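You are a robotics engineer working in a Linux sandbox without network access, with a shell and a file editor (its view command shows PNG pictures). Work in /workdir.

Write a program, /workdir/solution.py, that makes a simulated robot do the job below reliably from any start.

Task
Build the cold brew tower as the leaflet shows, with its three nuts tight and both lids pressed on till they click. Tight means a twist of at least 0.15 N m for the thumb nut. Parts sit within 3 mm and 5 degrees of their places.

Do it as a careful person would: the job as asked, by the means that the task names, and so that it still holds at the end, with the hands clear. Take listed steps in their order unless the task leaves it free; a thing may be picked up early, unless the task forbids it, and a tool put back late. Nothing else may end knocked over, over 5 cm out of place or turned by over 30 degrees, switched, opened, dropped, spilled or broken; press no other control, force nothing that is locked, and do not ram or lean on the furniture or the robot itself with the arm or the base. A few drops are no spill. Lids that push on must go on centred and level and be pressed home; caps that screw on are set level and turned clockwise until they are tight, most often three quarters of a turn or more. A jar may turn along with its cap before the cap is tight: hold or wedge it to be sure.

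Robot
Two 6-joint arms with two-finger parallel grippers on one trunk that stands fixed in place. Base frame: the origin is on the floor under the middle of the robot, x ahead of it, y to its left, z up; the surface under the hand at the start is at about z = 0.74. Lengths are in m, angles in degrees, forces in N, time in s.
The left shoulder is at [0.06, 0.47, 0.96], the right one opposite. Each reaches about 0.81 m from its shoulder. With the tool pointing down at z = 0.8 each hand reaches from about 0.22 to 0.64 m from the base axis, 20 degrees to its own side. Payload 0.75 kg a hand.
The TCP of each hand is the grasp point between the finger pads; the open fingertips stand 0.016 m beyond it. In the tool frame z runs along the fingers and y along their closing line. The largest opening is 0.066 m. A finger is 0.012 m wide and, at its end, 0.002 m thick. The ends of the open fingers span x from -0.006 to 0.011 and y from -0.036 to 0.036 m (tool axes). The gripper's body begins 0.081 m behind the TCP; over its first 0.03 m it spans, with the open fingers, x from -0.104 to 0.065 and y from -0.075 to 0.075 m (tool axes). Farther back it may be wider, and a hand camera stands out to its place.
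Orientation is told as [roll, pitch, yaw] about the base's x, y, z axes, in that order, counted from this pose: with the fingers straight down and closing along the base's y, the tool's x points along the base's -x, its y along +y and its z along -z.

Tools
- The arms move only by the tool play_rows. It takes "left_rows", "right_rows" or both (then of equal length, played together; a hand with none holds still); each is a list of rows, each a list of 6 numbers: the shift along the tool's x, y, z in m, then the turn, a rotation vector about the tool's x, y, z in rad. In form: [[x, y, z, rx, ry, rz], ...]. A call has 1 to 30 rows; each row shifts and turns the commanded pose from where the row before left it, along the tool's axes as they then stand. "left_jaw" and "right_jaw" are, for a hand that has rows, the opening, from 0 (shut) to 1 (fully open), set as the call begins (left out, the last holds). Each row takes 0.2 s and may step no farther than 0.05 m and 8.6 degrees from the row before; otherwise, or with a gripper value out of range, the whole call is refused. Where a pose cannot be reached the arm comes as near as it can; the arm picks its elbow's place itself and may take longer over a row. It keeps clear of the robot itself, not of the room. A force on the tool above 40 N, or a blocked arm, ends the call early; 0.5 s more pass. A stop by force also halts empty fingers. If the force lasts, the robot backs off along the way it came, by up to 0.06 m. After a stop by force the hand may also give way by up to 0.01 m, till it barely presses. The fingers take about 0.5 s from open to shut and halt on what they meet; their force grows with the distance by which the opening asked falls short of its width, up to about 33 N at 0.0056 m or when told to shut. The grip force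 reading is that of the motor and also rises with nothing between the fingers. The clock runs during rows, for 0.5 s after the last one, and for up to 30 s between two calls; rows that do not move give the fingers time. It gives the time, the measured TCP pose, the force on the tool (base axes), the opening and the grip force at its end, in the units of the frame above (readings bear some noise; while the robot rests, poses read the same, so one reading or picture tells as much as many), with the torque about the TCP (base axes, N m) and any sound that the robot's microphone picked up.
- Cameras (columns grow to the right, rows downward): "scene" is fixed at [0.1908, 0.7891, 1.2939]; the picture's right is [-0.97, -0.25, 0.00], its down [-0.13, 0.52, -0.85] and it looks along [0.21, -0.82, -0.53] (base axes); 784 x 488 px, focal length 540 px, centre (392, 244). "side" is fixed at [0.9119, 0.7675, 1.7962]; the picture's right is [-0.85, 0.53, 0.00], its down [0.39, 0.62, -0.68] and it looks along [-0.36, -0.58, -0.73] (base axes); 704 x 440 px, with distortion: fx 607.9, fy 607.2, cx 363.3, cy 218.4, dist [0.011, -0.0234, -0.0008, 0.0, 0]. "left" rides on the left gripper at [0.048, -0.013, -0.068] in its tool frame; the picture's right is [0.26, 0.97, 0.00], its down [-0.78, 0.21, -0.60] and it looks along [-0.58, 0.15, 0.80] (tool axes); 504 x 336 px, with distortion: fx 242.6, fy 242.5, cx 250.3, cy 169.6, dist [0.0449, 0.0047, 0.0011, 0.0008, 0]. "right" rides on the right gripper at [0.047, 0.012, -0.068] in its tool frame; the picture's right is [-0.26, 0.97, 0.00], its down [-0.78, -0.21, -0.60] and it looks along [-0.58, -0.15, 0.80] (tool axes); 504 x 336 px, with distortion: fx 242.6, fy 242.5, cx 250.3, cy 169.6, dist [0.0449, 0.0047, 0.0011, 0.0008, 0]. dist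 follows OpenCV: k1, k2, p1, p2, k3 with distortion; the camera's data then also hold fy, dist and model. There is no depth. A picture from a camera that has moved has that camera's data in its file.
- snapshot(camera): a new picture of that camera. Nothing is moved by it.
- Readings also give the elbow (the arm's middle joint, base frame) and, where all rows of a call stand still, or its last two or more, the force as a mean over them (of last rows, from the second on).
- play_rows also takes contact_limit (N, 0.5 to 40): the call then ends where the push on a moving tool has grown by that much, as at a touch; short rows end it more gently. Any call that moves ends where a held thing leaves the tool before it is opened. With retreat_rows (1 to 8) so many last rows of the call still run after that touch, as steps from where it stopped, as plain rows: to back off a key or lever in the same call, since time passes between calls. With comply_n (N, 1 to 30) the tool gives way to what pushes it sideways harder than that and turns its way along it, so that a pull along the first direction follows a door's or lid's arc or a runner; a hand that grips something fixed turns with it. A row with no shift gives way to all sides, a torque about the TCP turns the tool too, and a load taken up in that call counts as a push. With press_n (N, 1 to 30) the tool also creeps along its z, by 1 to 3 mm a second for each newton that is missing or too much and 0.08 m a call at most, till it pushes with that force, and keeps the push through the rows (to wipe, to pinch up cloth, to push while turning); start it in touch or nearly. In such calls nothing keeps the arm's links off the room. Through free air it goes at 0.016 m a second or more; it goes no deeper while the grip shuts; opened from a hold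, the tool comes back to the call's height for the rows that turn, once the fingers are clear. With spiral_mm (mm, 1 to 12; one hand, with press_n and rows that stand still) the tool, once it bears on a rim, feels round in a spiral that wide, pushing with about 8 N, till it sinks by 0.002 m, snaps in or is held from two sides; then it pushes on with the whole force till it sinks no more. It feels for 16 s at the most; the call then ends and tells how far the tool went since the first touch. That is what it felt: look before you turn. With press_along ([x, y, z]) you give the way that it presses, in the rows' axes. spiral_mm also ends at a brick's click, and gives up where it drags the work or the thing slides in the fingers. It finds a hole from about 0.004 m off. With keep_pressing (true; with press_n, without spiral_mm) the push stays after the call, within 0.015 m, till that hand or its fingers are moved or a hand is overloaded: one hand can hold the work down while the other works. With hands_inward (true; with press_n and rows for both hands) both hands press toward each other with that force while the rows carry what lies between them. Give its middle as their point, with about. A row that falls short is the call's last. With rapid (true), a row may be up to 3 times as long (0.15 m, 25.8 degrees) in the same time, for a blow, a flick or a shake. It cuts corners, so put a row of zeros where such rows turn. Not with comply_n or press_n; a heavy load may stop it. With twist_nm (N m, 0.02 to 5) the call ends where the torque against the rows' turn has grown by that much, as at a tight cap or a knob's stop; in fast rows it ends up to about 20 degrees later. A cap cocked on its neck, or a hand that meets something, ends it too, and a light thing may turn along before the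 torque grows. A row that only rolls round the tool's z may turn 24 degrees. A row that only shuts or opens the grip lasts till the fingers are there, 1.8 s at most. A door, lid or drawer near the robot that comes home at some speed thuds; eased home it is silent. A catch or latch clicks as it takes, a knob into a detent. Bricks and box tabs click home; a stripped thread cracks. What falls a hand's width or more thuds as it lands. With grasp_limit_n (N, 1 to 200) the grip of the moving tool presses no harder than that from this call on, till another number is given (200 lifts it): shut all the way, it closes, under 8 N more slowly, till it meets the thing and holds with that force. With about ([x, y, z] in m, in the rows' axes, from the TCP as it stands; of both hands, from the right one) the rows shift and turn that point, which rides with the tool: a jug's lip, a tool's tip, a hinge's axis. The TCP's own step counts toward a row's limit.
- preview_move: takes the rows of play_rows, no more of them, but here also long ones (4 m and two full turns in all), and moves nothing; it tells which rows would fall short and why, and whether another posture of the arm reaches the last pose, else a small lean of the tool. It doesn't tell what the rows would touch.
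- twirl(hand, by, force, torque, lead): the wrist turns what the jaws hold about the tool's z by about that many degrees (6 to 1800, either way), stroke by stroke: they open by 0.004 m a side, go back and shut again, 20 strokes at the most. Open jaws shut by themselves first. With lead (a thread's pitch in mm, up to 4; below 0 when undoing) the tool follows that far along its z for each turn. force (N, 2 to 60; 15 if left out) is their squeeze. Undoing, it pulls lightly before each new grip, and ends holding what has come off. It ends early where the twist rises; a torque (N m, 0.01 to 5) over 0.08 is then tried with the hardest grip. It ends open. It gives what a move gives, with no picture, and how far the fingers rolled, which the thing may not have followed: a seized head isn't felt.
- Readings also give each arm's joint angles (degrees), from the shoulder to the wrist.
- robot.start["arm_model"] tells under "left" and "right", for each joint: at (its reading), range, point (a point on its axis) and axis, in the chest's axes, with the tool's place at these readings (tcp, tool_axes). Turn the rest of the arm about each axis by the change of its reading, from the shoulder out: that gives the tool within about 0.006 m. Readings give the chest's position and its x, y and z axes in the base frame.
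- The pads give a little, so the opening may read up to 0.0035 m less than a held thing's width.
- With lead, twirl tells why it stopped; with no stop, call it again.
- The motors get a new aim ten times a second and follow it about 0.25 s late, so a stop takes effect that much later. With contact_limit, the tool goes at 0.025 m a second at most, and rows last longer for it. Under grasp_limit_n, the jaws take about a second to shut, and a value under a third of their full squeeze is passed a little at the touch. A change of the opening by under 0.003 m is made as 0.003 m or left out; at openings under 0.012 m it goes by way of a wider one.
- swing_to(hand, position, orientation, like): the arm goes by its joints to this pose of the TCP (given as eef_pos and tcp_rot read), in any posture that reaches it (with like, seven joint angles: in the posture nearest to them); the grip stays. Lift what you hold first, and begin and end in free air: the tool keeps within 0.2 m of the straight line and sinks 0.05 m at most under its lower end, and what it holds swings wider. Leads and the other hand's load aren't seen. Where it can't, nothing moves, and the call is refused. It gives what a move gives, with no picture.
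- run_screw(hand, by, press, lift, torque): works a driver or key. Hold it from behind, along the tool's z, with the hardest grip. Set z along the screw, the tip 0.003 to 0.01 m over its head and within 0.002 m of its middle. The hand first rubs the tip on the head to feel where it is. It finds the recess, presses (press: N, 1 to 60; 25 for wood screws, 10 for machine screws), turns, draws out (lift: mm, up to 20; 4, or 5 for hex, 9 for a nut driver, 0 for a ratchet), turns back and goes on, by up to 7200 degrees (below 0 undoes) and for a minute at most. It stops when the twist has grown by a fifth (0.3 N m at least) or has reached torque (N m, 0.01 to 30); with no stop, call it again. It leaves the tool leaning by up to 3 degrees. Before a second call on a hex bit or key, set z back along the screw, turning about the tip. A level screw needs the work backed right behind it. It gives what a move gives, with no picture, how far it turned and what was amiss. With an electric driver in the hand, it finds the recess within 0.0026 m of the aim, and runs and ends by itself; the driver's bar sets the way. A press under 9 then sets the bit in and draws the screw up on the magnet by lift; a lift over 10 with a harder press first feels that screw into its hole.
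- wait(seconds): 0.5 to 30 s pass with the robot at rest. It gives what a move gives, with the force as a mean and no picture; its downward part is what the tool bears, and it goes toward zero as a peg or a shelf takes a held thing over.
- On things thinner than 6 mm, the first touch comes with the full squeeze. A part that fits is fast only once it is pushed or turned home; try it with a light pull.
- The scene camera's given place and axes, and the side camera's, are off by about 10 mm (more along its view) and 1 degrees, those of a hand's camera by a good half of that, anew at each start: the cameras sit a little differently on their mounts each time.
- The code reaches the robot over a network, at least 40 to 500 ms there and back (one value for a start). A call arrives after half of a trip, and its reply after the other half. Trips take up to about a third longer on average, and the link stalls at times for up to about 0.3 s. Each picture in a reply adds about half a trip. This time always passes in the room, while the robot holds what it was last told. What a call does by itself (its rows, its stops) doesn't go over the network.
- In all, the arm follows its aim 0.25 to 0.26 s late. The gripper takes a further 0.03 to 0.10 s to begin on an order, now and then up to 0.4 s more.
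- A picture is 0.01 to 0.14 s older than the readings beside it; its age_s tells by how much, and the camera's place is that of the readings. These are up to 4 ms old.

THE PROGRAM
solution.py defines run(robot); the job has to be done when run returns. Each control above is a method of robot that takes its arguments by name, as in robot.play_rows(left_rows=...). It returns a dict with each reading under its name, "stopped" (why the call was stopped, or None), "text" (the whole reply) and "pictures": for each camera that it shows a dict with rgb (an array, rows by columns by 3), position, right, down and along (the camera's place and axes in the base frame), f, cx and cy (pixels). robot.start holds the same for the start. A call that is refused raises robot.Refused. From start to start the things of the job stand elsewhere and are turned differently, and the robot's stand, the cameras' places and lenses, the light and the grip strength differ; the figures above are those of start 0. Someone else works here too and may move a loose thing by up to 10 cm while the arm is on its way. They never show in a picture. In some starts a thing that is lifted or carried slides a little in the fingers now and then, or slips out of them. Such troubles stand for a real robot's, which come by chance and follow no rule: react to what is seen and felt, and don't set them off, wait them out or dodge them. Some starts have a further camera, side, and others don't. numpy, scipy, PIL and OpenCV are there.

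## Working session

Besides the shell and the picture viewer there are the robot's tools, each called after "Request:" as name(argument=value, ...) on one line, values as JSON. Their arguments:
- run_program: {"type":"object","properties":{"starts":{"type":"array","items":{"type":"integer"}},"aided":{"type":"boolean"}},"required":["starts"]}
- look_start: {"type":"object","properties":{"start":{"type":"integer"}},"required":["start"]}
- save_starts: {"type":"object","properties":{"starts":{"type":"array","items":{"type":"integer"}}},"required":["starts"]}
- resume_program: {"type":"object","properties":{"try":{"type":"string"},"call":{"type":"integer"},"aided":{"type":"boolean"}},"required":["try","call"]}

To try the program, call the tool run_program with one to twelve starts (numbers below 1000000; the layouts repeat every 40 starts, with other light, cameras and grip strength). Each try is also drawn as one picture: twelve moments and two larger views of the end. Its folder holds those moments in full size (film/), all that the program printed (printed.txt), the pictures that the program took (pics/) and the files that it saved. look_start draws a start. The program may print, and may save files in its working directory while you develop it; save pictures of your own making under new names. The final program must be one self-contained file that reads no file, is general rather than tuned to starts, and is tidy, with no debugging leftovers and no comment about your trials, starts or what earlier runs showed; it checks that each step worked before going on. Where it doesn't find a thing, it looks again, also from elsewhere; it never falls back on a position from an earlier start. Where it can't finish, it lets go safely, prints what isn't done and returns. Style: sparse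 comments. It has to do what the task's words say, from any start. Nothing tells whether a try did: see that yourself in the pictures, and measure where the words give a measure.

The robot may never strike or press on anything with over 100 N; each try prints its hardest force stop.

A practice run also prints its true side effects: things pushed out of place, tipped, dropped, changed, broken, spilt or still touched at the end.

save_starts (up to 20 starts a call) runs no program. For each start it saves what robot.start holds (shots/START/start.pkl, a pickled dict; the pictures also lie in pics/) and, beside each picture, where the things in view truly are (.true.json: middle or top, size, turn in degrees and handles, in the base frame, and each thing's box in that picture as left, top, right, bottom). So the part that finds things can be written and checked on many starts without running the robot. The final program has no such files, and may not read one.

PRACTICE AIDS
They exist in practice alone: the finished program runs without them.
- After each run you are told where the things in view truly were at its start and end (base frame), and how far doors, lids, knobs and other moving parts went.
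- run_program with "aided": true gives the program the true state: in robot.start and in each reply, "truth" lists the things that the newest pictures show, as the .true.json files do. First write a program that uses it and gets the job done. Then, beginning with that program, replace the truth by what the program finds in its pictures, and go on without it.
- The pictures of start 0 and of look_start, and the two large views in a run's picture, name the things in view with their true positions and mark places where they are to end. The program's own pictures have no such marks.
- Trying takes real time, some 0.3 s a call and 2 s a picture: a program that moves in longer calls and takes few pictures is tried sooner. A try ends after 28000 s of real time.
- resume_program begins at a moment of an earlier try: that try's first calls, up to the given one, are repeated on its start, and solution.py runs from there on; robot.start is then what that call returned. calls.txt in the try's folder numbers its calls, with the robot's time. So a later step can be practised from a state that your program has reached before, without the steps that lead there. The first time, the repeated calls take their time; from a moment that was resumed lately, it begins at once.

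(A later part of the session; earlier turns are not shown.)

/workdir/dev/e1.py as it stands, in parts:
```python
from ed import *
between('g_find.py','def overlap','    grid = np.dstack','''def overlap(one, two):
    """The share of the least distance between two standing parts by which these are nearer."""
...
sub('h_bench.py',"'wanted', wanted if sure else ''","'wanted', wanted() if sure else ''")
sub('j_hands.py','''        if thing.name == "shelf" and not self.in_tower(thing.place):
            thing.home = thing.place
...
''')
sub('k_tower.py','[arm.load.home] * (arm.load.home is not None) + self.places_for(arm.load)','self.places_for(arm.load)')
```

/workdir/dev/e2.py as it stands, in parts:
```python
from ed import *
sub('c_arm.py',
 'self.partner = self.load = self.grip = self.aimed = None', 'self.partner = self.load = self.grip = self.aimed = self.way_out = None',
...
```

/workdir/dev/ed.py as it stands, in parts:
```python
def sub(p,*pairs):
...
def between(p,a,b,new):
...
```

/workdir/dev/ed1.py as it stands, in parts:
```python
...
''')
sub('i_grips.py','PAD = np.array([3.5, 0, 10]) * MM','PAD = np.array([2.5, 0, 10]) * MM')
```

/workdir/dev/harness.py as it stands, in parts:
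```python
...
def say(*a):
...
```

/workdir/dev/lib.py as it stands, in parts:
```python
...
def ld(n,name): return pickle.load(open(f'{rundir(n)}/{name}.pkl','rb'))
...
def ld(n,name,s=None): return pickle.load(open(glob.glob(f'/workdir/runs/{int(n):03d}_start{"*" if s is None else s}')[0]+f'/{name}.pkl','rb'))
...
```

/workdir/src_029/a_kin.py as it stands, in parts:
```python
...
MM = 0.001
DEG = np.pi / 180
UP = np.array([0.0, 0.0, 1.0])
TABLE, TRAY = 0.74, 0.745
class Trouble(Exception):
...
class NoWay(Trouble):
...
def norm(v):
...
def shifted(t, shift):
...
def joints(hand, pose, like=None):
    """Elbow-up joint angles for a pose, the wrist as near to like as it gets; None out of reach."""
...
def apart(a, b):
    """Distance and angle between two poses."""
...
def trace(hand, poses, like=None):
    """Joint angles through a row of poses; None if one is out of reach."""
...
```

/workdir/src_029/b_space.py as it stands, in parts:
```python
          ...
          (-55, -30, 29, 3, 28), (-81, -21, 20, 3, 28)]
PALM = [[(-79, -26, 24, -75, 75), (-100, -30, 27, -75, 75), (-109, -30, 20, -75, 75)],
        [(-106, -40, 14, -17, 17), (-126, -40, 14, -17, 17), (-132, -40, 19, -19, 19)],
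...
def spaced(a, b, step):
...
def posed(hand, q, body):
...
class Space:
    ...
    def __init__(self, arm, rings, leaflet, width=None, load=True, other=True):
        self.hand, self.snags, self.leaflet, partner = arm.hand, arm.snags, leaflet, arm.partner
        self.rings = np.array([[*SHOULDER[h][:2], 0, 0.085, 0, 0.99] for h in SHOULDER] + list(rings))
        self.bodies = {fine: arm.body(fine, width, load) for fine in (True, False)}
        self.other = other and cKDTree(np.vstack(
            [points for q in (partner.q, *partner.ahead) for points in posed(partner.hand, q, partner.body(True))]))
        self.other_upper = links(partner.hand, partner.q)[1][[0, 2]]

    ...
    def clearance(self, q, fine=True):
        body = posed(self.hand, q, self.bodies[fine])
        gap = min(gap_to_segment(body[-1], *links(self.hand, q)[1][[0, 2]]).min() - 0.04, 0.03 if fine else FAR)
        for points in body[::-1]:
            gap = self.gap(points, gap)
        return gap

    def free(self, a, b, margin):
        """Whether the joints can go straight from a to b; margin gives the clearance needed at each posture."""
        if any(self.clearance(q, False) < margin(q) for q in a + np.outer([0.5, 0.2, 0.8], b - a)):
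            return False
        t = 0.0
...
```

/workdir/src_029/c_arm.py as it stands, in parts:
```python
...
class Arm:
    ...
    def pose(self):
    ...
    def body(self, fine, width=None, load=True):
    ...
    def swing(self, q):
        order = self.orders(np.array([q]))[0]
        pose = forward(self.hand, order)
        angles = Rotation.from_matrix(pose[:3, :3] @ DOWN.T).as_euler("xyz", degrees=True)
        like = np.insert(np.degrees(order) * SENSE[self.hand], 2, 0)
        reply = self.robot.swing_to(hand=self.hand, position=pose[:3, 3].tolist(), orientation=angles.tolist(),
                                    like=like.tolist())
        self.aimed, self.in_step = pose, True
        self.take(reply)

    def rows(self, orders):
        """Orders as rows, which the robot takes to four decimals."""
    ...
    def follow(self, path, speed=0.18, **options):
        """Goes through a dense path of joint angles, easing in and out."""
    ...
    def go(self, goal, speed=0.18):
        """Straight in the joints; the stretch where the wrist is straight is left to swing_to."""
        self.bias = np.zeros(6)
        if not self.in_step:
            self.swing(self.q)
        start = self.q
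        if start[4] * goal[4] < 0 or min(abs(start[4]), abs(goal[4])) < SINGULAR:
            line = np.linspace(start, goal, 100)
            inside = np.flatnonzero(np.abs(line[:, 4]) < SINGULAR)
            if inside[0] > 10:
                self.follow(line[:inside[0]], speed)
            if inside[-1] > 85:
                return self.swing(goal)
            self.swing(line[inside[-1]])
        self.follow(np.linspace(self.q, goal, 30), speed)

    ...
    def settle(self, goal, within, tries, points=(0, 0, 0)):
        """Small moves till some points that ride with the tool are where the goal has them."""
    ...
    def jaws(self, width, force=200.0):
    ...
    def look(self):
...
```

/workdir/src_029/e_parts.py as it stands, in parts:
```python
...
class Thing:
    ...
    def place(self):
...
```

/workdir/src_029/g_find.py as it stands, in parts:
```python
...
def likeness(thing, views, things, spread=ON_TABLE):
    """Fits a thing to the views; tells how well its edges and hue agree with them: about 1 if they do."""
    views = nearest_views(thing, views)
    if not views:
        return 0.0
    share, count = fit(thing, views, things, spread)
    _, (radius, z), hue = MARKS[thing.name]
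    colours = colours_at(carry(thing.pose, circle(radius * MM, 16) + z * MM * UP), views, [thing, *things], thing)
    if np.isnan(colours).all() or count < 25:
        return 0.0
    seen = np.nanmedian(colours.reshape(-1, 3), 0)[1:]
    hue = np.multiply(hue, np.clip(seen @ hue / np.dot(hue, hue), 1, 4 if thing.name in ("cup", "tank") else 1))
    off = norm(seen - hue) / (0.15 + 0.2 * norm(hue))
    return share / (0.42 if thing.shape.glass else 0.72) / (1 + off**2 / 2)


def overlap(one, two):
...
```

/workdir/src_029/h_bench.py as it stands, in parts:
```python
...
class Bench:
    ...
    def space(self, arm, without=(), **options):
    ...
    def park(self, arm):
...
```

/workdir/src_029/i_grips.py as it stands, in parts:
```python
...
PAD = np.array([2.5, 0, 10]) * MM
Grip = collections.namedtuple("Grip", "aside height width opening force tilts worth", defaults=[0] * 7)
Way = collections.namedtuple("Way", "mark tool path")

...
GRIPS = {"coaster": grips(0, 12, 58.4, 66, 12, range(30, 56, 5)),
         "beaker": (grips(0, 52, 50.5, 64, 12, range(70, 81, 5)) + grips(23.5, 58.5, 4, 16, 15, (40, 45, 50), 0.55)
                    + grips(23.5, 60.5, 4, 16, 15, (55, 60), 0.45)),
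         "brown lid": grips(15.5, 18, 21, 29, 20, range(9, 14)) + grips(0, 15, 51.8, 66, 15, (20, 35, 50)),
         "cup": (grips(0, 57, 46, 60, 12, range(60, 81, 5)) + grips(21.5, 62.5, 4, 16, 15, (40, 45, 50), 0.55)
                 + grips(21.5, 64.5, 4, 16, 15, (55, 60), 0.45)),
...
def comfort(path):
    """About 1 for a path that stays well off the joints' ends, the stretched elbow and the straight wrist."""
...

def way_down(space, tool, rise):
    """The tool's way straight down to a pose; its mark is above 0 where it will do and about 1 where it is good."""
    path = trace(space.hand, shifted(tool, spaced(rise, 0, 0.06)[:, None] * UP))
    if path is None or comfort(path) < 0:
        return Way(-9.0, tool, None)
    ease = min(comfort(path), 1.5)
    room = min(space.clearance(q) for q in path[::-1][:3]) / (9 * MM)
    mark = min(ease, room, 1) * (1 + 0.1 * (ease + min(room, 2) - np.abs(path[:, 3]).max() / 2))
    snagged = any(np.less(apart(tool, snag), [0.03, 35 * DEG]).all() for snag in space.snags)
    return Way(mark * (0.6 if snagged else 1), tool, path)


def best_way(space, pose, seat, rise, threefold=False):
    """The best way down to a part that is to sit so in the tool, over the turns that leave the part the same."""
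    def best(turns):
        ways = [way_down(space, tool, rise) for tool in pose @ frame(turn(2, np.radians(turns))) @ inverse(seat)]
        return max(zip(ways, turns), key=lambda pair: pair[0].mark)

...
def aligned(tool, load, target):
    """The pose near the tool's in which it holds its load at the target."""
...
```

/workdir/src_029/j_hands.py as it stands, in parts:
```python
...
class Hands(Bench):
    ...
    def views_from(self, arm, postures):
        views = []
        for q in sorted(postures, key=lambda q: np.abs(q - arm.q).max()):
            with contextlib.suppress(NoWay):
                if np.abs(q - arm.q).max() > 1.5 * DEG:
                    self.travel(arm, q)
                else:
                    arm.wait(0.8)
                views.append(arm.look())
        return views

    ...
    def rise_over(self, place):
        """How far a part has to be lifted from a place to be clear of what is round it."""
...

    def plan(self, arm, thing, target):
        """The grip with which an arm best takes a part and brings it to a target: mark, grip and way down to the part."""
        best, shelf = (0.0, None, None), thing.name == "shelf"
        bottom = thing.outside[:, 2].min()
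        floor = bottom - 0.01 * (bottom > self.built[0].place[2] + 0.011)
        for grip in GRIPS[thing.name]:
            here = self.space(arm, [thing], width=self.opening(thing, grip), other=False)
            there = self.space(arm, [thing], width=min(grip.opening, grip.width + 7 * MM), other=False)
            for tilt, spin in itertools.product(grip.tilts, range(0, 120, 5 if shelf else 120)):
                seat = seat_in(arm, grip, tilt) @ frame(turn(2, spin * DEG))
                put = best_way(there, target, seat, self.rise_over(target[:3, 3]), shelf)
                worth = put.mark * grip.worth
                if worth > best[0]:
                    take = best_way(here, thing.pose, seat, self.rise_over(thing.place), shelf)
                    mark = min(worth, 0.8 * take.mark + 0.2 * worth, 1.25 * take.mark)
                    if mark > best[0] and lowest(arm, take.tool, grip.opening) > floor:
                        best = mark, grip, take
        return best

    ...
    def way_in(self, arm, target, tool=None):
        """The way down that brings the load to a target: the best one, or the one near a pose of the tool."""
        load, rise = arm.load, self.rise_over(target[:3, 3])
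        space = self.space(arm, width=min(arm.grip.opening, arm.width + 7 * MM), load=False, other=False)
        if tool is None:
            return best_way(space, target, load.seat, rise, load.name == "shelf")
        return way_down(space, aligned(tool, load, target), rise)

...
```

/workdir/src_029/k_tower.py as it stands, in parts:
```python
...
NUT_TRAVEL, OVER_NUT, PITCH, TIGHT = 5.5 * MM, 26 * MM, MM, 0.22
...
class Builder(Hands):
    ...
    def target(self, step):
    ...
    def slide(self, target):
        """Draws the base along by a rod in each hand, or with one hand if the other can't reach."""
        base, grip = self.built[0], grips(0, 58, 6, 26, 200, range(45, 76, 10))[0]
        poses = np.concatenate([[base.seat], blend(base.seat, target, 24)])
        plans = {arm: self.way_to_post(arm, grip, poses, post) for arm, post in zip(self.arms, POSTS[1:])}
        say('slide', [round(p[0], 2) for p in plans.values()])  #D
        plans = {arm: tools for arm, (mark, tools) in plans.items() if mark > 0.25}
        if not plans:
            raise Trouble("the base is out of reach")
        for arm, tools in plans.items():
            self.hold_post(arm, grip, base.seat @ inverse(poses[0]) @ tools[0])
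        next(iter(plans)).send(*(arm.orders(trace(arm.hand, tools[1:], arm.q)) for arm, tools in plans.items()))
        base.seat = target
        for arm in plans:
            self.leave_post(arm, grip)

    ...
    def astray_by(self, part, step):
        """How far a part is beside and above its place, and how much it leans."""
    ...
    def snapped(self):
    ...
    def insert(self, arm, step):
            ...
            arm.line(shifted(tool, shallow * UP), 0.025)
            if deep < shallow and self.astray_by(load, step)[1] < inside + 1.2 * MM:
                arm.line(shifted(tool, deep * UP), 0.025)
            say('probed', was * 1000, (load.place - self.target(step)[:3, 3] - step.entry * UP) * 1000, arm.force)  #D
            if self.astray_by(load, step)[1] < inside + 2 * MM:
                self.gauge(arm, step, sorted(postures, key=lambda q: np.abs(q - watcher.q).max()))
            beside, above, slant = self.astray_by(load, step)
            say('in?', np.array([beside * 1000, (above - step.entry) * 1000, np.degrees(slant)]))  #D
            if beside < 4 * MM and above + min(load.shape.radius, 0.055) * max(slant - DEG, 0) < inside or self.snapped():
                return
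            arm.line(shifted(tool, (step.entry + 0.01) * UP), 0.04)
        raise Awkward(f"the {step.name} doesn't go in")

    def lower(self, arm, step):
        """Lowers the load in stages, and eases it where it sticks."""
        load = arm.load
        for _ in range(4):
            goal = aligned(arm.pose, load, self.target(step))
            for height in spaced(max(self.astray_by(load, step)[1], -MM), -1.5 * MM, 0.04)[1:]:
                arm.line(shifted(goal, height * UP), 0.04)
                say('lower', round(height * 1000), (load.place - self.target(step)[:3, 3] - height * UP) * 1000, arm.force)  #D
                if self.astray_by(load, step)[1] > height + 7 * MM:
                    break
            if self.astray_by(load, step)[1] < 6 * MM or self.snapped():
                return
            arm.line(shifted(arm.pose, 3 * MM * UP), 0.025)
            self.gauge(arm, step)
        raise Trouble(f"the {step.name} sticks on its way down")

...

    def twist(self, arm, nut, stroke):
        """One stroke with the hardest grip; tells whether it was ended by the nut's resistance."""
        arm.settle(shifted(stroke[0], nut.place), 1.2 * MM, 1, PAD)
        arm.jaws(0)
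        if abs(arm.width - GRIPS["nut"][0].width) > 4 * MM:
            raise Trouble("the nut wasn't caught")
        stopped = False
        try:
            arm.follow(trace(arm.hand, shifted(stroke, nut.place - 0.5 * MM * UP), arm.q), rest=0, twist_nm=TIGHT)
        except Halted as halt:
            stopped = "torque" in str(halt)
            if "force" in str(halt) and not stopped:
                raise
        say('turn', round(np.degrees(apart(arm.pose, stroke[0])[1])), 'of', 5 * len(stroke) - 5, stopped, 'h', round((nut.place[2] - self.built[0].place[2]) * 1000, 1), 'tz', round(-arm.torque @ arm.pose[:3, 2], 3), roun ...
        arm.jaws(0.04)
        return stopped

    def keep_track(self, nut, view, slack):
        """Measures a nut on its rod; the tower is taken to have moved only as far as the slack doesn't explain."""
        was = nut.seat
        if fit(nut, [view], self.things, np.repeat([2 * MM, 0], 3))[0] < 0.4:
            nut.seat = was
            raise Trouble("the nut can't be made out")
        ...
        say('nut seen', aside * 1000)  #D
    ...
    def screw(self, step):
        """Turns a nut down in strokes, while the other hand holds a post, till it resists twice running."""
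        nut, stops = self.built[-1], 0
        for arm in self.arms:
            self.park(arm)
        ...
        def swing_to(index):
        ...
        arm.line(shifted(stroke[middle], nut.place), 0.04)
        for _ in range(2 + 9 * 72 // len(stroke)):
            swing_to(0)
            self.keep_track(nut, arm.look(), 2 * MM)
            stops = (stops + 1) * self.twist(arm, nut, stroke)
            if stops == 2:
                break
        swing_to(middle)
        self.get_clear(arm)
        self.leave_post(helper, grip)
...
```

```bash
cd /workdir; ls runs/029_start85 | grep -v pkl; cat runs/029_start85/printed.txt | head; cat > dev/tq.py <<'EOF'
from lib import *
s=int(sys.argv[1]); a,b=map(int,sys.argv[2:4])
for n,name,kw,o in ld(29,'calls',s):
    if a<=n<=b:
        h=sys.argv[4]
        rows=kw.get(h+'_rows')
        print(n,name,{k:v for k,v in kw.items() if 'rows' not in k}, rows and (len(rows), round(np.degrees(np.array(rows)[:,5].sum()),1)), 'q6',o.get(h+'_joint angles',[0])[-1],'tq',o.get(h+'_wrist_torque'),'w',o.get(h+'_grip_width'),o.get(h+'_grip_force'),o.get('stopped'), [ (t) for t in o.get('truth',[]) if 'nut' in str(t.get('name'))][:1] if name=='snapshot' else '')
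EOF
grep -n "turn \|screw" runs/029_start85/say.txt | sed -n 9,14p; cd dev; python3 tq.py 85 1118 1150 right
```

```text
calls.txt
film
film.png
pics
printed.txt
say.txt
solution.py
The tower is built.
[1669 3321 7301] real 7301 cpu 310
402:[1116 2146 3480] turn 160 of 200 False h 231.4 tz 0.089 23.5 [ 6.5 10.7  2. ] 
404:[1122 2162 3563] turn 160 of 200 False h 231.2 tz 0.109 24.0 [8.1 9.3 1.3] 
406:[1128 2179 3646] turn 160 of 200 False h 230.6 tz 0.07 23.5 [ 3.7  4.1 -0.3] 
409:[1134 2196 3732] turn 178 of 200 True h 229.9 tz -0.201 23.5 [2.6 2.4 3. ] 
412:[1140 2207 3787] turn 9 of 200 True h 229.6 tz -0.18 23.5 [3.3 3.8 4.2] 
440:[1216 2356 4038] screw right 0 205 hold 0.07
1118 play_rows {} (30, np.float64(-201.5)) q6 -100.0 tq [-0.01, -0.01, -0.07] w 0.0394 0.1 None 
1119 snapshot {'camera': 'right'} None q6 0 tq None w None None None [{'name': 'thumb nut', 'centre': [0.485, 0.255, 0.754], 'size': [0.025, 0.025, 0.018], 'yaw': 90.0, 'tilt': 0, 'foot_top_z': [0.745, 0.763]}]
1120 play_rows {} (2, np.float64(1.0)) q6 -99.6 tq [0.02, 0.03, 0.1] w 0.0394 0.1 None 
1121 play_rows {'right_jaw': 0.0, 'grasp_limit_n': 200.0} (1, np.float64(0.0)) q6 -99.6 tq [0.03, -0.1, -0.01] w 0.024 33.2 None 
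1122 play_rows {'twist_nm': 0.22} (28, np.float64(200.5)) q6 99.9 tq [-0.05, 0.13, 0.11] w 0.024 33.3 None 
1123 play_rows {'right_jaw': 0.6060606060606061, 'grasp_limit_n': 200.0} (1, np.float64(0.0)) q6 100.1 tq [0.09, 0.0, 0.07] w 0.04 0.1 None 
1124 play_rows {} (30, np.float64(-201.5)) q6 -99.8 tq [-0.05, 0.0, -0.09] w 0.04 0.0 None 
1125 snapshot {'camera': 'right'} None q6 0 tq None w None None None [{'name': 'thumb nut', 'centre': [0.485, 0.255, 0.754], 'size': [0.025, 0.025, 0.018], 'yaw': 90.0, 'tilt': 0, 'foot_top_z': [0.745, 0.763]}]
1126 play_rows {} (2, np.float64(1.0)) q6 -99.5 tq [-0.01, -0.08, 0.1] w 0.04 0.1 None 
1127 play_rows {'right_jaw': 0.0, 'grasp_limit_n': 200.0} (1, np.float64(0.0)) q6 -99.5 tq [0.11, -0.13, -0.01] w 0.0235 33.1 None 
1128 play_rows {'twist_nm': 0.22} (28, np.float64(200.5)) q6 100.0 tq [0.02, 0.02, 0.07] w 0.0235 33.3 None 
1129 play_rows {'right_jaw': 0.6060606060606061, 'grasp_limit_n': 200.0} (1, np.float64(0.0)) q6 100.0 tq [-0.07, 0.03, 0.01] w 0.0405 0.0 None 
1130 play_rows {} (30, np.float64(-201.5)) q6 -99.9 tq [-0.04, 0.02, -0.04] w 0.0405 0.0 None 
1131 snapshot {'camera': 'right'} None q6 0 tq None w None None None [{'name': 'thumb nut', 'centre': [0.485, 0.255, 0.754], 'size': [0.025, 0.025, 0.018], 'yaw': 90.0, 'tilt': 0, 'foot_top_z': [0.745, 0.763]}]
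1132 play_rows {} (2, np.float64(1.0)) q6 -99.6 tq [-0.01, -0.05, 0.05] w 0.0405 0.1 None 
1133 play_rows {'right_jaw': 0.0, 'grasp_limit_n': 200.0} (1, np.float64(0.0)) q6 -99.6 tq [0.09, -0.03, 0.06] w 0.0238 32.9 None 
1134 play_rows {'twist_nm': 0.22} (28, np.float64(200.5)) q6 81.9 tq [-0.1, 0.08, -0.2] w 0.0235 32.5 stopped in row 26 (right hand): the torque grew by the amount asked; the commanded pose is now the measured one 
1135 play_rows {'right_jaw': 0.6060606060606061, 'grasp_limit_n': 200.0} (1, np.float64(0.0)) q6 81.5 tq [-0.07, 0.08, -0.1] w 0.0405 0.0 None 
1136 play_rows {} (28, np.float64(-182.5)) q6 -100.2 tq [0.06, 0.02, -0.11] w 0.0405 0.1 None 
1137 snapshot {'camera': 'right'} None q6 0 tq None w None None None [{'name': 'thumb nut', 'centre': [0.485, 0.255, 0.754], 'size': [0.025, 0.025, 0.018], 'yaw': 90.0, 'tilt': 0, 'foot_top_z': [0.745, 0.763]}]
1138 play_rows {} (2, np.float64(1.0)) q6 -100.2 tq [0.0, -0.06, 0.08] w 0.0405 0.0 None 
1139 play_rows {'right_jaw': 0.0, 'grasp_limit_n': 200.0} (1, np.float64(0.0)) q6 -100.2 tq [0.06, 0.04, 0.08] w 0.0232 33.0 None 
1140 play_rows {'twist_nm': 0.22} (28, np.float64(200.7)) q6 -90.8 tq [-0.03, 0.02, -0.18] w 0.0235 32.5 stopped in row 3 (right hand): the torque grew by the amount asked; the commanded pose is now the measured one 
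1141 play_rows {'right_jaw': 0.6060606060606061, 'grasp_limit_n': 200.0} (1, np.float64(0.0)) q6 -91.1 tq [0.03, -0.04, -0.07] w 0.0402 0.0 None 
1142 play_rows {} (16, np.float64(91.7)) q6 -0.6 tq [-0.07, -0.01, 0.08] w 0.0402 0.0 None 
1143 play_rows {} (6, np.float64(-0.9)) q6 -0.5 tq [0.03, -0.07, -0.02] w 0.0402 0.0 None 
1144 play_rows {'left_jaw': 0.5151515151515151, 'grasp_limit_n': 200.0} None q6 -0.5 tq [0.04, -0.06, -0.04] w 0.0402 0.1 None 
1145 play_rows {} None q6 -0.5 tq [0.03, -0.04, -0.06] w 0.0402 0.0 None 
1146 swing_to {'hand': 'right', 'position': [0.4051537449690583, -0.07134948925494547, 1.0264365107744242], 'orientation': [2.811386024974479, -1.241172447737804, 48.59572028251505], 'like': [48.044779321602896, 37.519674751303604, 0.0, 40.1207244297033, 2.8773700998610137, 101.13183406119774, 0.004494629284021407]} None q6 -0.5 tq [-0.03, -0.02, 0.04] w 0.0402 0.0 None 
1147 play_rows {} (19, np.float64(62.0)) q6 1.0 tq [0.04, 0.01, 0.08] w 0.0402 0.1 None 
1148 play_rows {'left_jaw': 1.0, 'grasp_limit_n': 200.0} None q6 1.0 tq [0.05, -0.02, 0.02] w 0.0402 0.1 None 
1149 play_rows {} None q6 1.0 tq [0.0, 0.04, 0.06] w 0.0402 0.0 None 
1150 swing_to {'hand': 'left', 'position': [0.37671280669328755, 0.1143659055934403, 0.8984582993763104], 'orientation': [12.979188818991096, -42.12293149235253, -68.81187596090707], 'like': [47.68704141605402, 10.883372759608463, 0.0, 121.06504746206697, 18.942368175951394, 4.602871084995599, -34.395399235044316]} None q6 1.0 tq [0.02, -0.02, 0.09] w 0.0402 0.0 None 
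```

```bash
cd /workdir; for n in beaker cup tank filter needle "brown lid" "pale lid" coaster sleeve; do echo -n "$n: "; grep -h "CHECK $n" runs/02[789]_start*/say.txt | sed "s/.*CHECK $n //" | awk '{print $1}' | sort -n | head -14 | tr '\n' ' '; echo; done; for n in beaker cup tank; do echo -n "inspect $n: "; grep -h "inspect $n" runs/02[789]_start*/say.txt | sed "s/.*inspect $n //" | awk '{print $1}' | sort -n | head -14 | tr '\n' ' '; echo; done; cd dev; python3 ks.py 29:90:272:check; cat ks.py | head -50
```

```text
beaker: 0.43 0.45 0.52 0.53 0.54 0.57 0.64 0.66 0.66 0.68 0.69 0.7 0.73 0.73 
cup: 1.11 1.13 1.23 1.25 1.32 1.32 1.35 1.35 1.37 1.37 1.38 1.39 1.4 1.42 
tank: 0.93 0.94 0.97 1.0 1.0 1.01 1.01 1.04 1.04 1.04 1.05 1.06 1.1 1.13 
filter: 0.9 0.94 0.96 0.98 1.02 1.03 1.04 1.05 1.09 1.11 1.12 1.13 1.15 1.16 
needle: 0.84 0.85 0.87 0.9 0.9 0.91 0.96 1.02 1.04 1.06 1.07 1.09 1.13 
brown lid: 0.29 0.58 0.59 0.63 0.71 0.71 0.94 0.97 0.97 1.0 1.0 1.04 1.05 1.07 
pale lid: 1.02 1.02 1.07 1.09 1.1 1.1 1.11 1.12 1.12 1.13 1.16 1.17 1.21 
coaster: 0.69 0.76 0.77 0.78 0.79 0.8 0.8 0.8 0.81 0.81 0.81 0.81 0.81 0.82 
sleeve: 0.74 0.78 0.89 0.94 0.95 0.96 0.97 0.98 0.99 0.99 1.02 1.02 1.02 1.02 
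inspect beaker: 0.24 0.35 0.46 0.52 0.6 0.7 0.77 0.79 0.81 0.84 0.84 0.85 0.87 0.87 
inspect cup: 0.2 0.97 1.06 1.08 1.14 1.14 1.21 1.22 1.24 1.24 1.25 1.28 1.31 1.37 
inspect tank: 0.84 0.88 0.94 1.0 1.01 1.06 1.08 1.12 1.17 1.18 1.18 1.2 1.21 1.24 
# ks.py RUN:START:CALL[:tag[:views]] ... [opts]  : shows the KEEP entries made at those calls
from kv import *
import functools
@functools.cache
def load(r,s):
    d=rd(r,s); L=open(d+'/say.txt').read().split('\n'); L=[l for l in L if l.startswith('[')]
    return anyb(d),pickle.load(open(d+'/keep.pkl','rb')),L
def at(r,s,call,tag=None):
    b,K,L=load(r,s); return [(b,e) for e in K if L[e[0]-1].startswith(f'[{call} ') and (not tag or e[1]==tag)]
if __name__=='__main__':
    opts=dict(x.split('=') for x in sys.argv[1:] if '=' in x); ims=[];labs=[]
    for x in sys.argv[1:]:
        if '=' in x: continue
        r,s,call,*rest=x.split(':'); tag=rest[0] if rest else None
        for b,e in at(r,s,call,tag)[:1 if tag else None]:
            V,T,O=entry(b,e)
            for k,v in enumerate(V):
                if len(rest)>1 and str(k) not in rest[1]: continue
                if 'full' in opts:
                    im=np.ascontiguousarray(gam(np.ascontiguousarray(v.rgb[...,::-1]),.7))
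                    if 'bare' not in opts:
                        for t,col in zip(T,itertools.cycle([(0,255,0),(255,0,255)])):
                            for p in v.project(carry(t.seen_in(v),outline(t,v,T+O)[0])): cv2.circle(im,(int(p[0]*8),int(p[1]*8)),5,col,-1,cv2.LINE_AA,3)
                    ims.append(np.ascontiguousarray(im[::-1,::-1]))
                else: ims.append(overlay(v,[] if 'bare' in opts else T,T[0],size=int(opts.get('size',300)),zoom=float(opts['zoom']) if 'zoom' in opts else None,others=T+O))
                labs.append(f'{s}:{call}.{k} {e[1]} {v.arm.hand[0]}')
    mont(ims,int(opts.get('cols',min(len(ims),3 if 'full' in opts else 4))),'/workdir/pics/m.png',labs)
```

```bash
cd /workdir/dev; python3 ks.py 29:90:272:check size=340 && cp ../pics/m.png ../pics/m1.png && python3 ks.py 29:90:272:check size=340 bare=1 && python3 -c "
import cv2,numpy as np
cv2.imwrite('/workdir/pics/m.png',np.vstack([cv2.imread('/workdir/pics/m1.png'),cv2.imread('/workdir/pics/m.png')]))"; cat kv.py lib.py
```

```text
# kv.py RUN [start] idx...   : shows KEEP entries with overlays
from lib import *
class KV(View):
    def __init__(s, b, hand, png, pose, tools, widths):
        arm = dict(zip(SHOULDER, b.arms))[hand]; p = arm.lens
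        s.arm, s.rgb = arm, cv2.imdecode(png, 1)
        s.focal = np.array([p["f"], p.get("fy", p["f"])]); s.centre = np.array([p["cx"], p["cy"]]); s.bend = np.asarray(p.get("dist", np.zeros(5)), float)
        s.pose, s.eye, s.tools, s.widths = pose, pose[:3, 3], tools, widths; s.first = pose, tools
    def locate(s): s.pose, s.tools = s.first; s.eye = s.pose[:3, 3]
def rd(n, s=None): return glob.glob(f'/workdir/runs/{int(n):03d}_start{"*" if s is None else s}')[0]
def anyb(d):
    c = sorted(glob.glob(d + '/cp_*.pkl')) + glob.glob(d + '/last.pkl') + [f'/workdir/dev/b{d.split("start")[-1]}.pkl']
    return pickle.load(open(c[0], 'rb'))
def entry(b, e):
    line, tag, vs, ts, os_ = e[:5]; arms = dict(zip(SHOULDER, b.arms))
    def mk(name, seat, holder, shape=None):
        t = Thing(name, seat, shape); t.holder = holder and arms[holder]; return t
    return [KV(b, *v) for v in vs], [mk(*t) for t in ts], [mk(*t) for t in os_]
if __name__ == '__main__':
    a = sys.argv[1].split(':'); d = rd(*a); b = anyb(d); K = pickle.load(open(d + '/keep.pkl', 'rb'))
    if len(sys.argv) == 2:
        print(' | '.join(f'{i} {e[1]} {e[3][0][0]} L{e[0]}' for i, e in enumerate(K))); sys.exit()
    opts = dict(x.split('=') for x in sys.argv[2:] if '=' in x); ims = []; labs = []
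    for x in sys.argv[2:]:
        if '=' in x: continue
        i, *j = x.split('.'); V, T, O = entry(b, K[int(i)])
        for k, v in enumerate(V):
            if j and str(k) not in j[0]: continue
            ims.append(upright(v) if 'full' in opts else overlay(v, [] if 'bare' in opts else T, T[0], size=int(opts.get('size', 300)), zoom=float(opts['zoom']) if 'zoom' in opts else None, others=T + O))
            labs.append(f'{i}.{k} {K[int(i)][1]} {v.arm.hand[0]}')
    mont(ims, int(opts.get('cols', min(len(ims), 2 if 'full' in opts else 4))), '/workdir/pics/m.png', labs)
import glob,sys,types,pickle,json,time
_m=sys.modules.setdefault('sol',types.ModuleType('sol'))
for _f in sorted(glob.glob('/workdir/src/*.py'))+['/workdir/dev/harness.py']: exec(compile(open(_f).read(),_f,'exec'),_m.__dict__)
globals().update({k:v for k,v in _m.__dict__.items() if not k.startswith('__')})
sol=_m;_m._register()
sys.path.insert(0,'/workdir/dev')
from mont import mont,gam
def rundir(n): return glob.glob(f'/workdir/runs/{int(n):03d}_*')[0]
def ld(n,name): return pickle.load(open(f'{rundir(n)}/{name}.pkl','rb'))
def upright(v,g=.7): return gam(np.ascontiguousarray(v.rgb[::-1,::-1,::-1]),g)
def ld(n,name,s=None): return pickle.load(open(glob.glob(f'/workdir/runs/{int(n):03d}_start{"*" if s is None else s}')[0]+f'/{name}.pkl','rb'))
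def overlay(v,things,around=None,size=320,zoom=None,others=None,g=1):
    c=around if around is not None else things[0];T=c.seen_in(v);px=v.project(carry(T,c.shape.skin));px=np.clip(px,0,[503,335]);lo,hi=px.min(0),px.max(0)
    S=max(hi-lo)*1.15+10 if zoom is None else zoom;k=size/S;o=(lo+hi)/2-S/2
    im=cv2.warpAffine(np.clip(v.tones,0,255).astype(np.uint8)[...,::-1],np.array([[k,0,-o[0]*k],[0,k,-o[1]*k]]),(size,size),flags=cv2.INTER_CUBIC)
    for t,col in zip(things,itertools.cycle([(0,255,0),(255,0,255),(0,255,255)])):
        P,_=outline(t,v,others or things)
        for p in (v.project(carry(t.seen_in(v),P))-o)*k: cv2.circle(im,(int(p[0]*8),int(p[1]*8)),6,col,-1,cv2.LINE_AA,3)
    return np.ascontiguousarray(im[::-1,::-1])
```

View /workdir/pics/m.png

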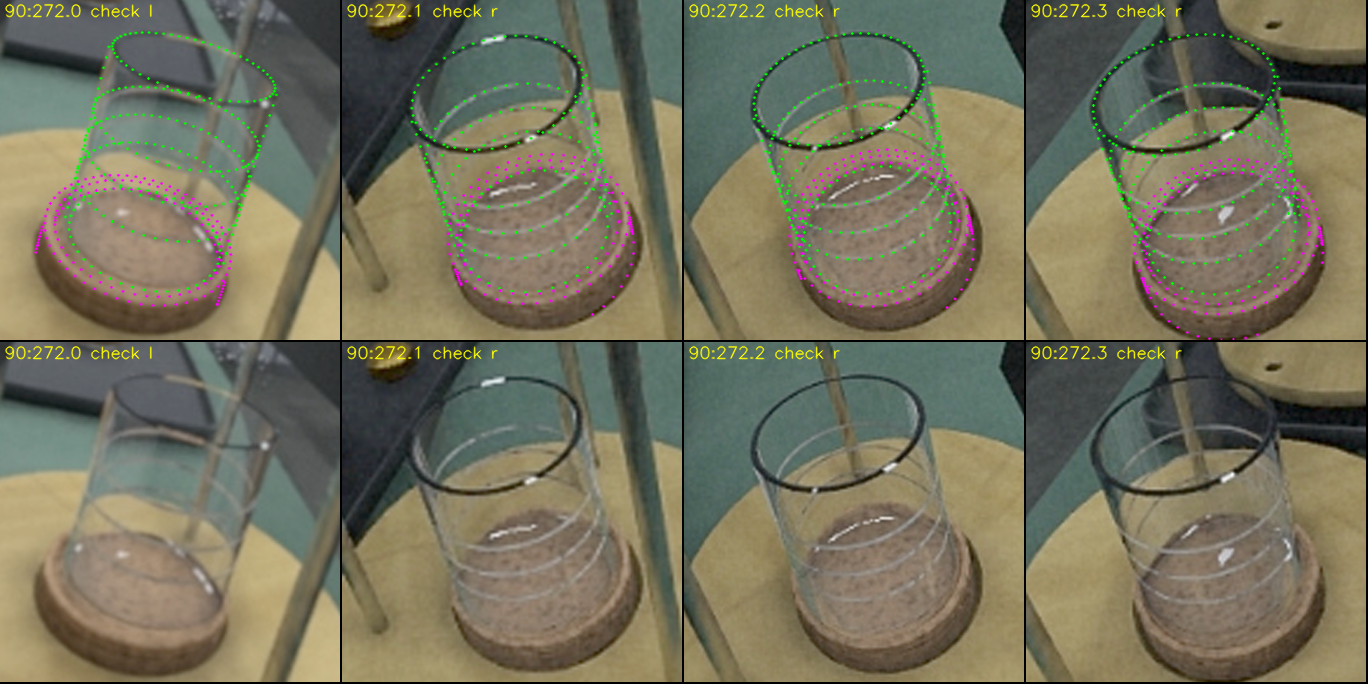

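```bash
cd /workdir; cat dev/ed.py; cat > dev/ed7.py <<'EOF'
from ed import *
sub('b_space.py',
'PALM = [[(-79, -26, 24, -75, 75), (-100, -30, 27, -75, 75), (-109, -30, 20, -75, 75)],',
'PALM = [[(-79, -32, 27, -75, 75), (-100, -32, 27, -75, 75), (-109, -30, 20, -75, 75)],',
'''        self.other = other and cKDTree(np.vstack(
            [points for q in (partner.q, *partner.ahead) for points in posed(partner.hand, q, partner.body(True))]))
''','''        self.offset, self.bare = arm.offset, arm.body(False, width, False)
        self.other, self.other_as_read = (other and cKDTree(np.vstack(
            [points for q in (partner.q, *partner.ahead) for points in posed(partner.hand, q - offset, partner.body(True, None, load))]))
            for offset, load in ((0, True), (partner.offset, False)))
''',
'''        for points in body[::-1]:
            gap = self.gap(points, gap)
        return gap
''','''        for points in body[::-1]:
            gap = self.gap(points, gap)
        if self.other and gap > 0:
            # The robot itself keeps its arms apart by their readings.
            points = np.vstack(posed(self.hand, q - self.offset, self.bare))
            gap = min(gap, self.other_as_read.query(points, distance_upper_bound=gap + 6 * MM)[0].min() - 6 * MM)
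        return gap
''')
sub('c_arm.py',
'''        reply = self.robot.swing_to(hand=self.hand, position=pose[:3, 3].tolist(), orientation=angles.tolist(),
                                    like=like.tolist())
''','''        try:
            reply = self.robot.swing_to(hand=self.hand, position=pose[:3, 3].tolist(), orientation=angles.tolist(),
                                        like=like.tolist())
        except self.robot.Refused as refusal:
            raise NoWay(refusal)
''',
'''        if not self.in_step:
            self.swing(self.q)
''','''        if not self.in_step:
            with contextlib.suppress(NoWay):
                self.swing(self.q)
''')
sub('g_find.py',
'''    off = norm(seen - hue) / (0.15 + 0.2 * norm(hue))
''','''    off = norm(seen - hue) / (0.15 + 0.2 * norm(hue))
    if thing.name == "beaker" and thing.place[2] > TABLE + 0.018:
        off = min(off, 0.8)  # the tower's wood shows through it
''')
sub('i_grips.py',
'Way = collections.namedtuple("Way", "mark tool path")','Way = collections.namedtuple("Way", "mark tool path short", defaults=[0.0])',
'''def way_down(space, tool, rise):
    """The tool's way straight down to a pose; its mark is above 0 where it will do and about 1 where it is good."""
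''','''def way_down(space, tool, rise, slide=0.0):
    """The tool's way straight down to a pose, or short of it where the load may slide the rest.

    Its mark is above 0 where it will do and about 1 where it is good."""
''',
'''    ease = min(comfort(path), 1.5)
    room = min(space.clearance(q) for q in path[::-1][:3]) / (9 * MM)
    mark = min(ease, room, 1) * (1 + 0.1 * (ease + min(room, 2) - np.abs(path[:, 3]).max() / 2))
    snagged = any(np.less(apart(tool, snag), [0.03, 35 * DEG]).all() for snag in space.snags)
    return Way(mark * (0.6 if snagged else 1), tool, path)


def best_way(space, pose, seat, rise, threefold=False):
''','''    ease, above, ways = min(comfort(path), 1.5), min(map(space.clearance, path[::-1][1:3]), default=1), []
    snagged = any(np.less(apart(tool, snag), [0.03, 35 * DEG]).all() for snag in space.snags)
    for short in np.arange(0, slide + MM, 0.012):
        room = min(above, space.clearance(joints(space.hand, shifted(tool, short * UP), path[-1]))) / (9 * MM)
        mark = min(ease, room, 1) * (1 + 0.1 * (ease + min(room, 2) - np.abs(path[:, 3]).max() / 2))
        ways.append(Way(mark * (0.6 if snagged else 1) * (1 - short / 0.14), tool, path, short))
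        if room >= min(ease, above / (9 * MM), 1):
            break
    return max(ways, key=lambda way: way.mark)


def best_way(space, pose, seat, rise, threefold=False, slide=0.0):
''',
'way_down(space, tool, rise) for tool in pose','way_down(space, tool, rise, slide) for tool in pose')
sub('j_hands.py',
'''    def plan(self, arm, thing, target):''','''    def slide_for(self, thing, target):
        """How far a part may be left to slide down the rods by itself."""
        return 0.036 * (thing.name == "shelf" and self.rise_over(target[:3, 3]) > 0.1)

    def plan(self, arm, thing, target):''',
'put = best_way(there, target, seat, self.rise_over(target[:3, 3]), shelf)','put = best_way(there, target, seat, self.rise_over(target[:3, 3]), shelf, self.slide_for(thing, target))',
'''        load, rise = arm.load, self.rise_over(target[:3, 3])
''','''        load, rise, slide = arm.load, self.rise_over(target[:3, 3]), self.slide_for(arm.load, target)
''',
'rise, load.name == "shelf")\n        return way_down(space, aligned(tool, load, target), rise)','rise, load.name == "shelf", slide)\n        return way_down(space, aligned(tool, load, target), rise, slide)')
sub('k_tower.py',
'''            raise Trouble("the base is out of reach")
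''','''            raise Trouble("the base is out of reach")
        self.park(next(iter(plans)).partner)
''',
'''            if beside < 4 * MM and above + min(load.shape.radius, 0.055) * max(slant - DEG, 0) < inside or self.snapped():
''','''            highest = above + min(load.shape.radius, 0.055) * max(slant - DEG, 0)
            if beside < 4 * MM and highest < inside + 0.85 * MM * (attempt > 0 and beside < 2.3 * MM) or self.snapped():
''',
'''            goal = aligned(arm.pose, load, self.target(step))
            for height in spaced(max(self.astray_by(load, step)[1], -MM), -1.5 * MM, 0.04)[1:]:
''','''            _, goal, _, short = self.way_in(arm, self.target(step), arm.pose)
            say('short', short) if short else 0  #D
            for height in spaced(max(self.astray_by(load, step)[1], short - MM), short - 1.5 * MM, 0.04)[1:]:
''',
'''            if self.astray_by(load, step)[1] < 6 * MM or self.snapped():
                return
''','''            if self.astray_by(load, step)[1] < 6 * MM + self.slide_for(load, self.target(step)) or self.snapped():
                return
''',
'''            with contextlib.suppress(NoWay):
                self.park(arm)
''','''            with contextlib.suppress(Trouble):
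                self.park(arm)
''')
between('k_tower.py','    def twist(','    def keep_track(','''    def twist(self, arm, nut, stroke, speed=0.18, **limit):
        """One stroke with the hardest grip; gives 1 if the nut's resistance ended it, and 0.5 if the fingers slid."""
        arm.settle(shifted(stroke[0], nut.place), 1.2 * MM, 1, PAD)
        arm.jaws(0)
        if abs(arm.width - GRIPS["nut"][0].width) > 4 * MM:
            raise Trouble("the nut wasn't caught")
        try:
            arm.follow(trace(arm.hand, shifted(stroke, nut.place - 0.5 * MM * UP), arm.q), speed, rest=0, **limit)
            resisted = 0.5 * (-arm.torque @ arm.pose[:3, 2] > TIGHT)
        except Halted as halt:
            resisted = 1 if "torque" in str(halt) else 0.5 * ("left the tool" in str(halt))
            if "force" in str(halt) and not resisted:
                raise
        say('turn', round(np.degrees(apart(arm.pose, stroke[0])[1])), 'of', 5 * len(stroke) - 5, resisted, 'h', round((nut.place[2] - self.built[0].place[2]) * 1000, 1), 'tz', round(-arm.torque @ arm.pose[:3, 2], 3), round(arm.width * 1000, 1), arm.force, arm.heard)  #D
        arm.jaws(0.04)
        return resisted

''')
sub('k_tower.py',
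'''till it resists twice running."""
        nut, stops = self.built[-1], 0
''','''till it resists stroke after stroke."""
        nut, stops = self.built[-1], 0
''',
'for _ in range(2 + 9 * 72 // len(stroke)):','for _ in range(4 + 9 * 72 // len(stroke)):',
'''            stops = (stops + 1) * self.twist(arm, nut, stroke)
            if stops == 2:
                break
        swing_to(middle)
''','''            resisted = self.twist(arm, nut, stroke, twist_nm=TIGHT)
            stops = resisted and stops + resisted
            if stops >= 2:
                break
        swing_to(middle)
        if stops >= 2:
            # A stop lets the wrist spring back, so the last twist is a slow one without.
            self.keep_track(nut, arm.look(), 2 * MM)
            self.twist(arm, nut, stroke[middle:middle + 4], 0.04)
''')
EOF
cd dev; python3 ed7.py; cd ..; cat src/*.py > /tmp/x.py; python3 -m py_compile /tmp/x.py; cd dev; OMP_NUM_THREADS=1 timeout 500 python3 pl.py 6
```

```text
def sub(p,*pairs):
    if isinstance(pairs[0],str): pairs=list(zip(pairs[::2],pairs[1::2]))
    p='/workdir/src/'+p;s=open(p).read()
    for a,b in pairs:
        assert s.count(a)==1,(s.count(a),a)
        s=s.replace(a,b)
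    open(p,'w').write(s)
def between(p,a,b,new):
    p='/workdir/src/'+p;s=open(p).read();i=s.index(a);j=s.index(b,i) if b else len(s)
    open(p,'w').write(s[:i]+new+s[j:])
 0 [335. -20.] [345. 161.] l 1.21 t 5 h2
 2 [370. -20.] [398. 220.] l 0.79 t 5 h2
 4 [335. -20.] [366. 250.] l 1.23 t 5 h2
 6 [335. -20.] [336. 249.] l 1.22 t 5 h2
 8 [360.  65.] [412. 311.] l 1.24 t 5 h2
 9 [365. -20.] [409. 200.] l 0.97 t 5 h2
10 [335. -85.] [344.  89.] l 0.65 t35 h4
12 [335. -20.] [360. 204.] l 1.22 t 5 h2
13 [360. -60.] [395. 108.] l 0.65 t35 h4
14 [ 335. -125.] [358.  46.] r 0.84 t 5 h2
15 [360. -75.] [402. 153.] l 0.64 t35 h4
16 [335. -20.] [351. 173.] l 1.22 t 5 h2
17 [360. -20.] [401. 218.] l 1.07 t 5 h2
18 [360. -20.] [403. 155.] l 1.07 t 5 h2
19 [335. -20.] [341. 276.] l 1.22 t 5 h2
20 [360. -20.] [393. 204.] l 1.07 t 5 h2
21 [335. -60.] [349. 164.] l 0.65 t35 h4
22 [335. -20.] [335. 155.] l 1.22 t 5 h2
23 [335. -20.] [370. 230.] l 1.22 t 5 h2
24 [335. -20.] [352. 262.] l 1.22 t 5 h2
25 [360. -20.] [403. 248.] l 1.07 t 5 h2
26 [360. -75.] [396. 103.] r 0.65 t35 h4
27 [335. -20.] [354. 198.] l 1.22 t 5 h2
28 [335. -20.] [341. 182.] l 1.22 t 5 h2
29 [335. -20.] [342. 207.] l 1.21 t 5 h2
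30 [370. -20.] [415. 194.] l 0.71 t 5 h2
31 [335. -15.] [348. 256.] l 1.23 t 5 h2
32 [335. -20.] [341. 203.] l 1.22 t 5 h2
33 [335. -20.] [342. 277.] l 1.22 t 5 h2
34 [360.   0.] [391. 258.] l 1.23 t 5 h2
```

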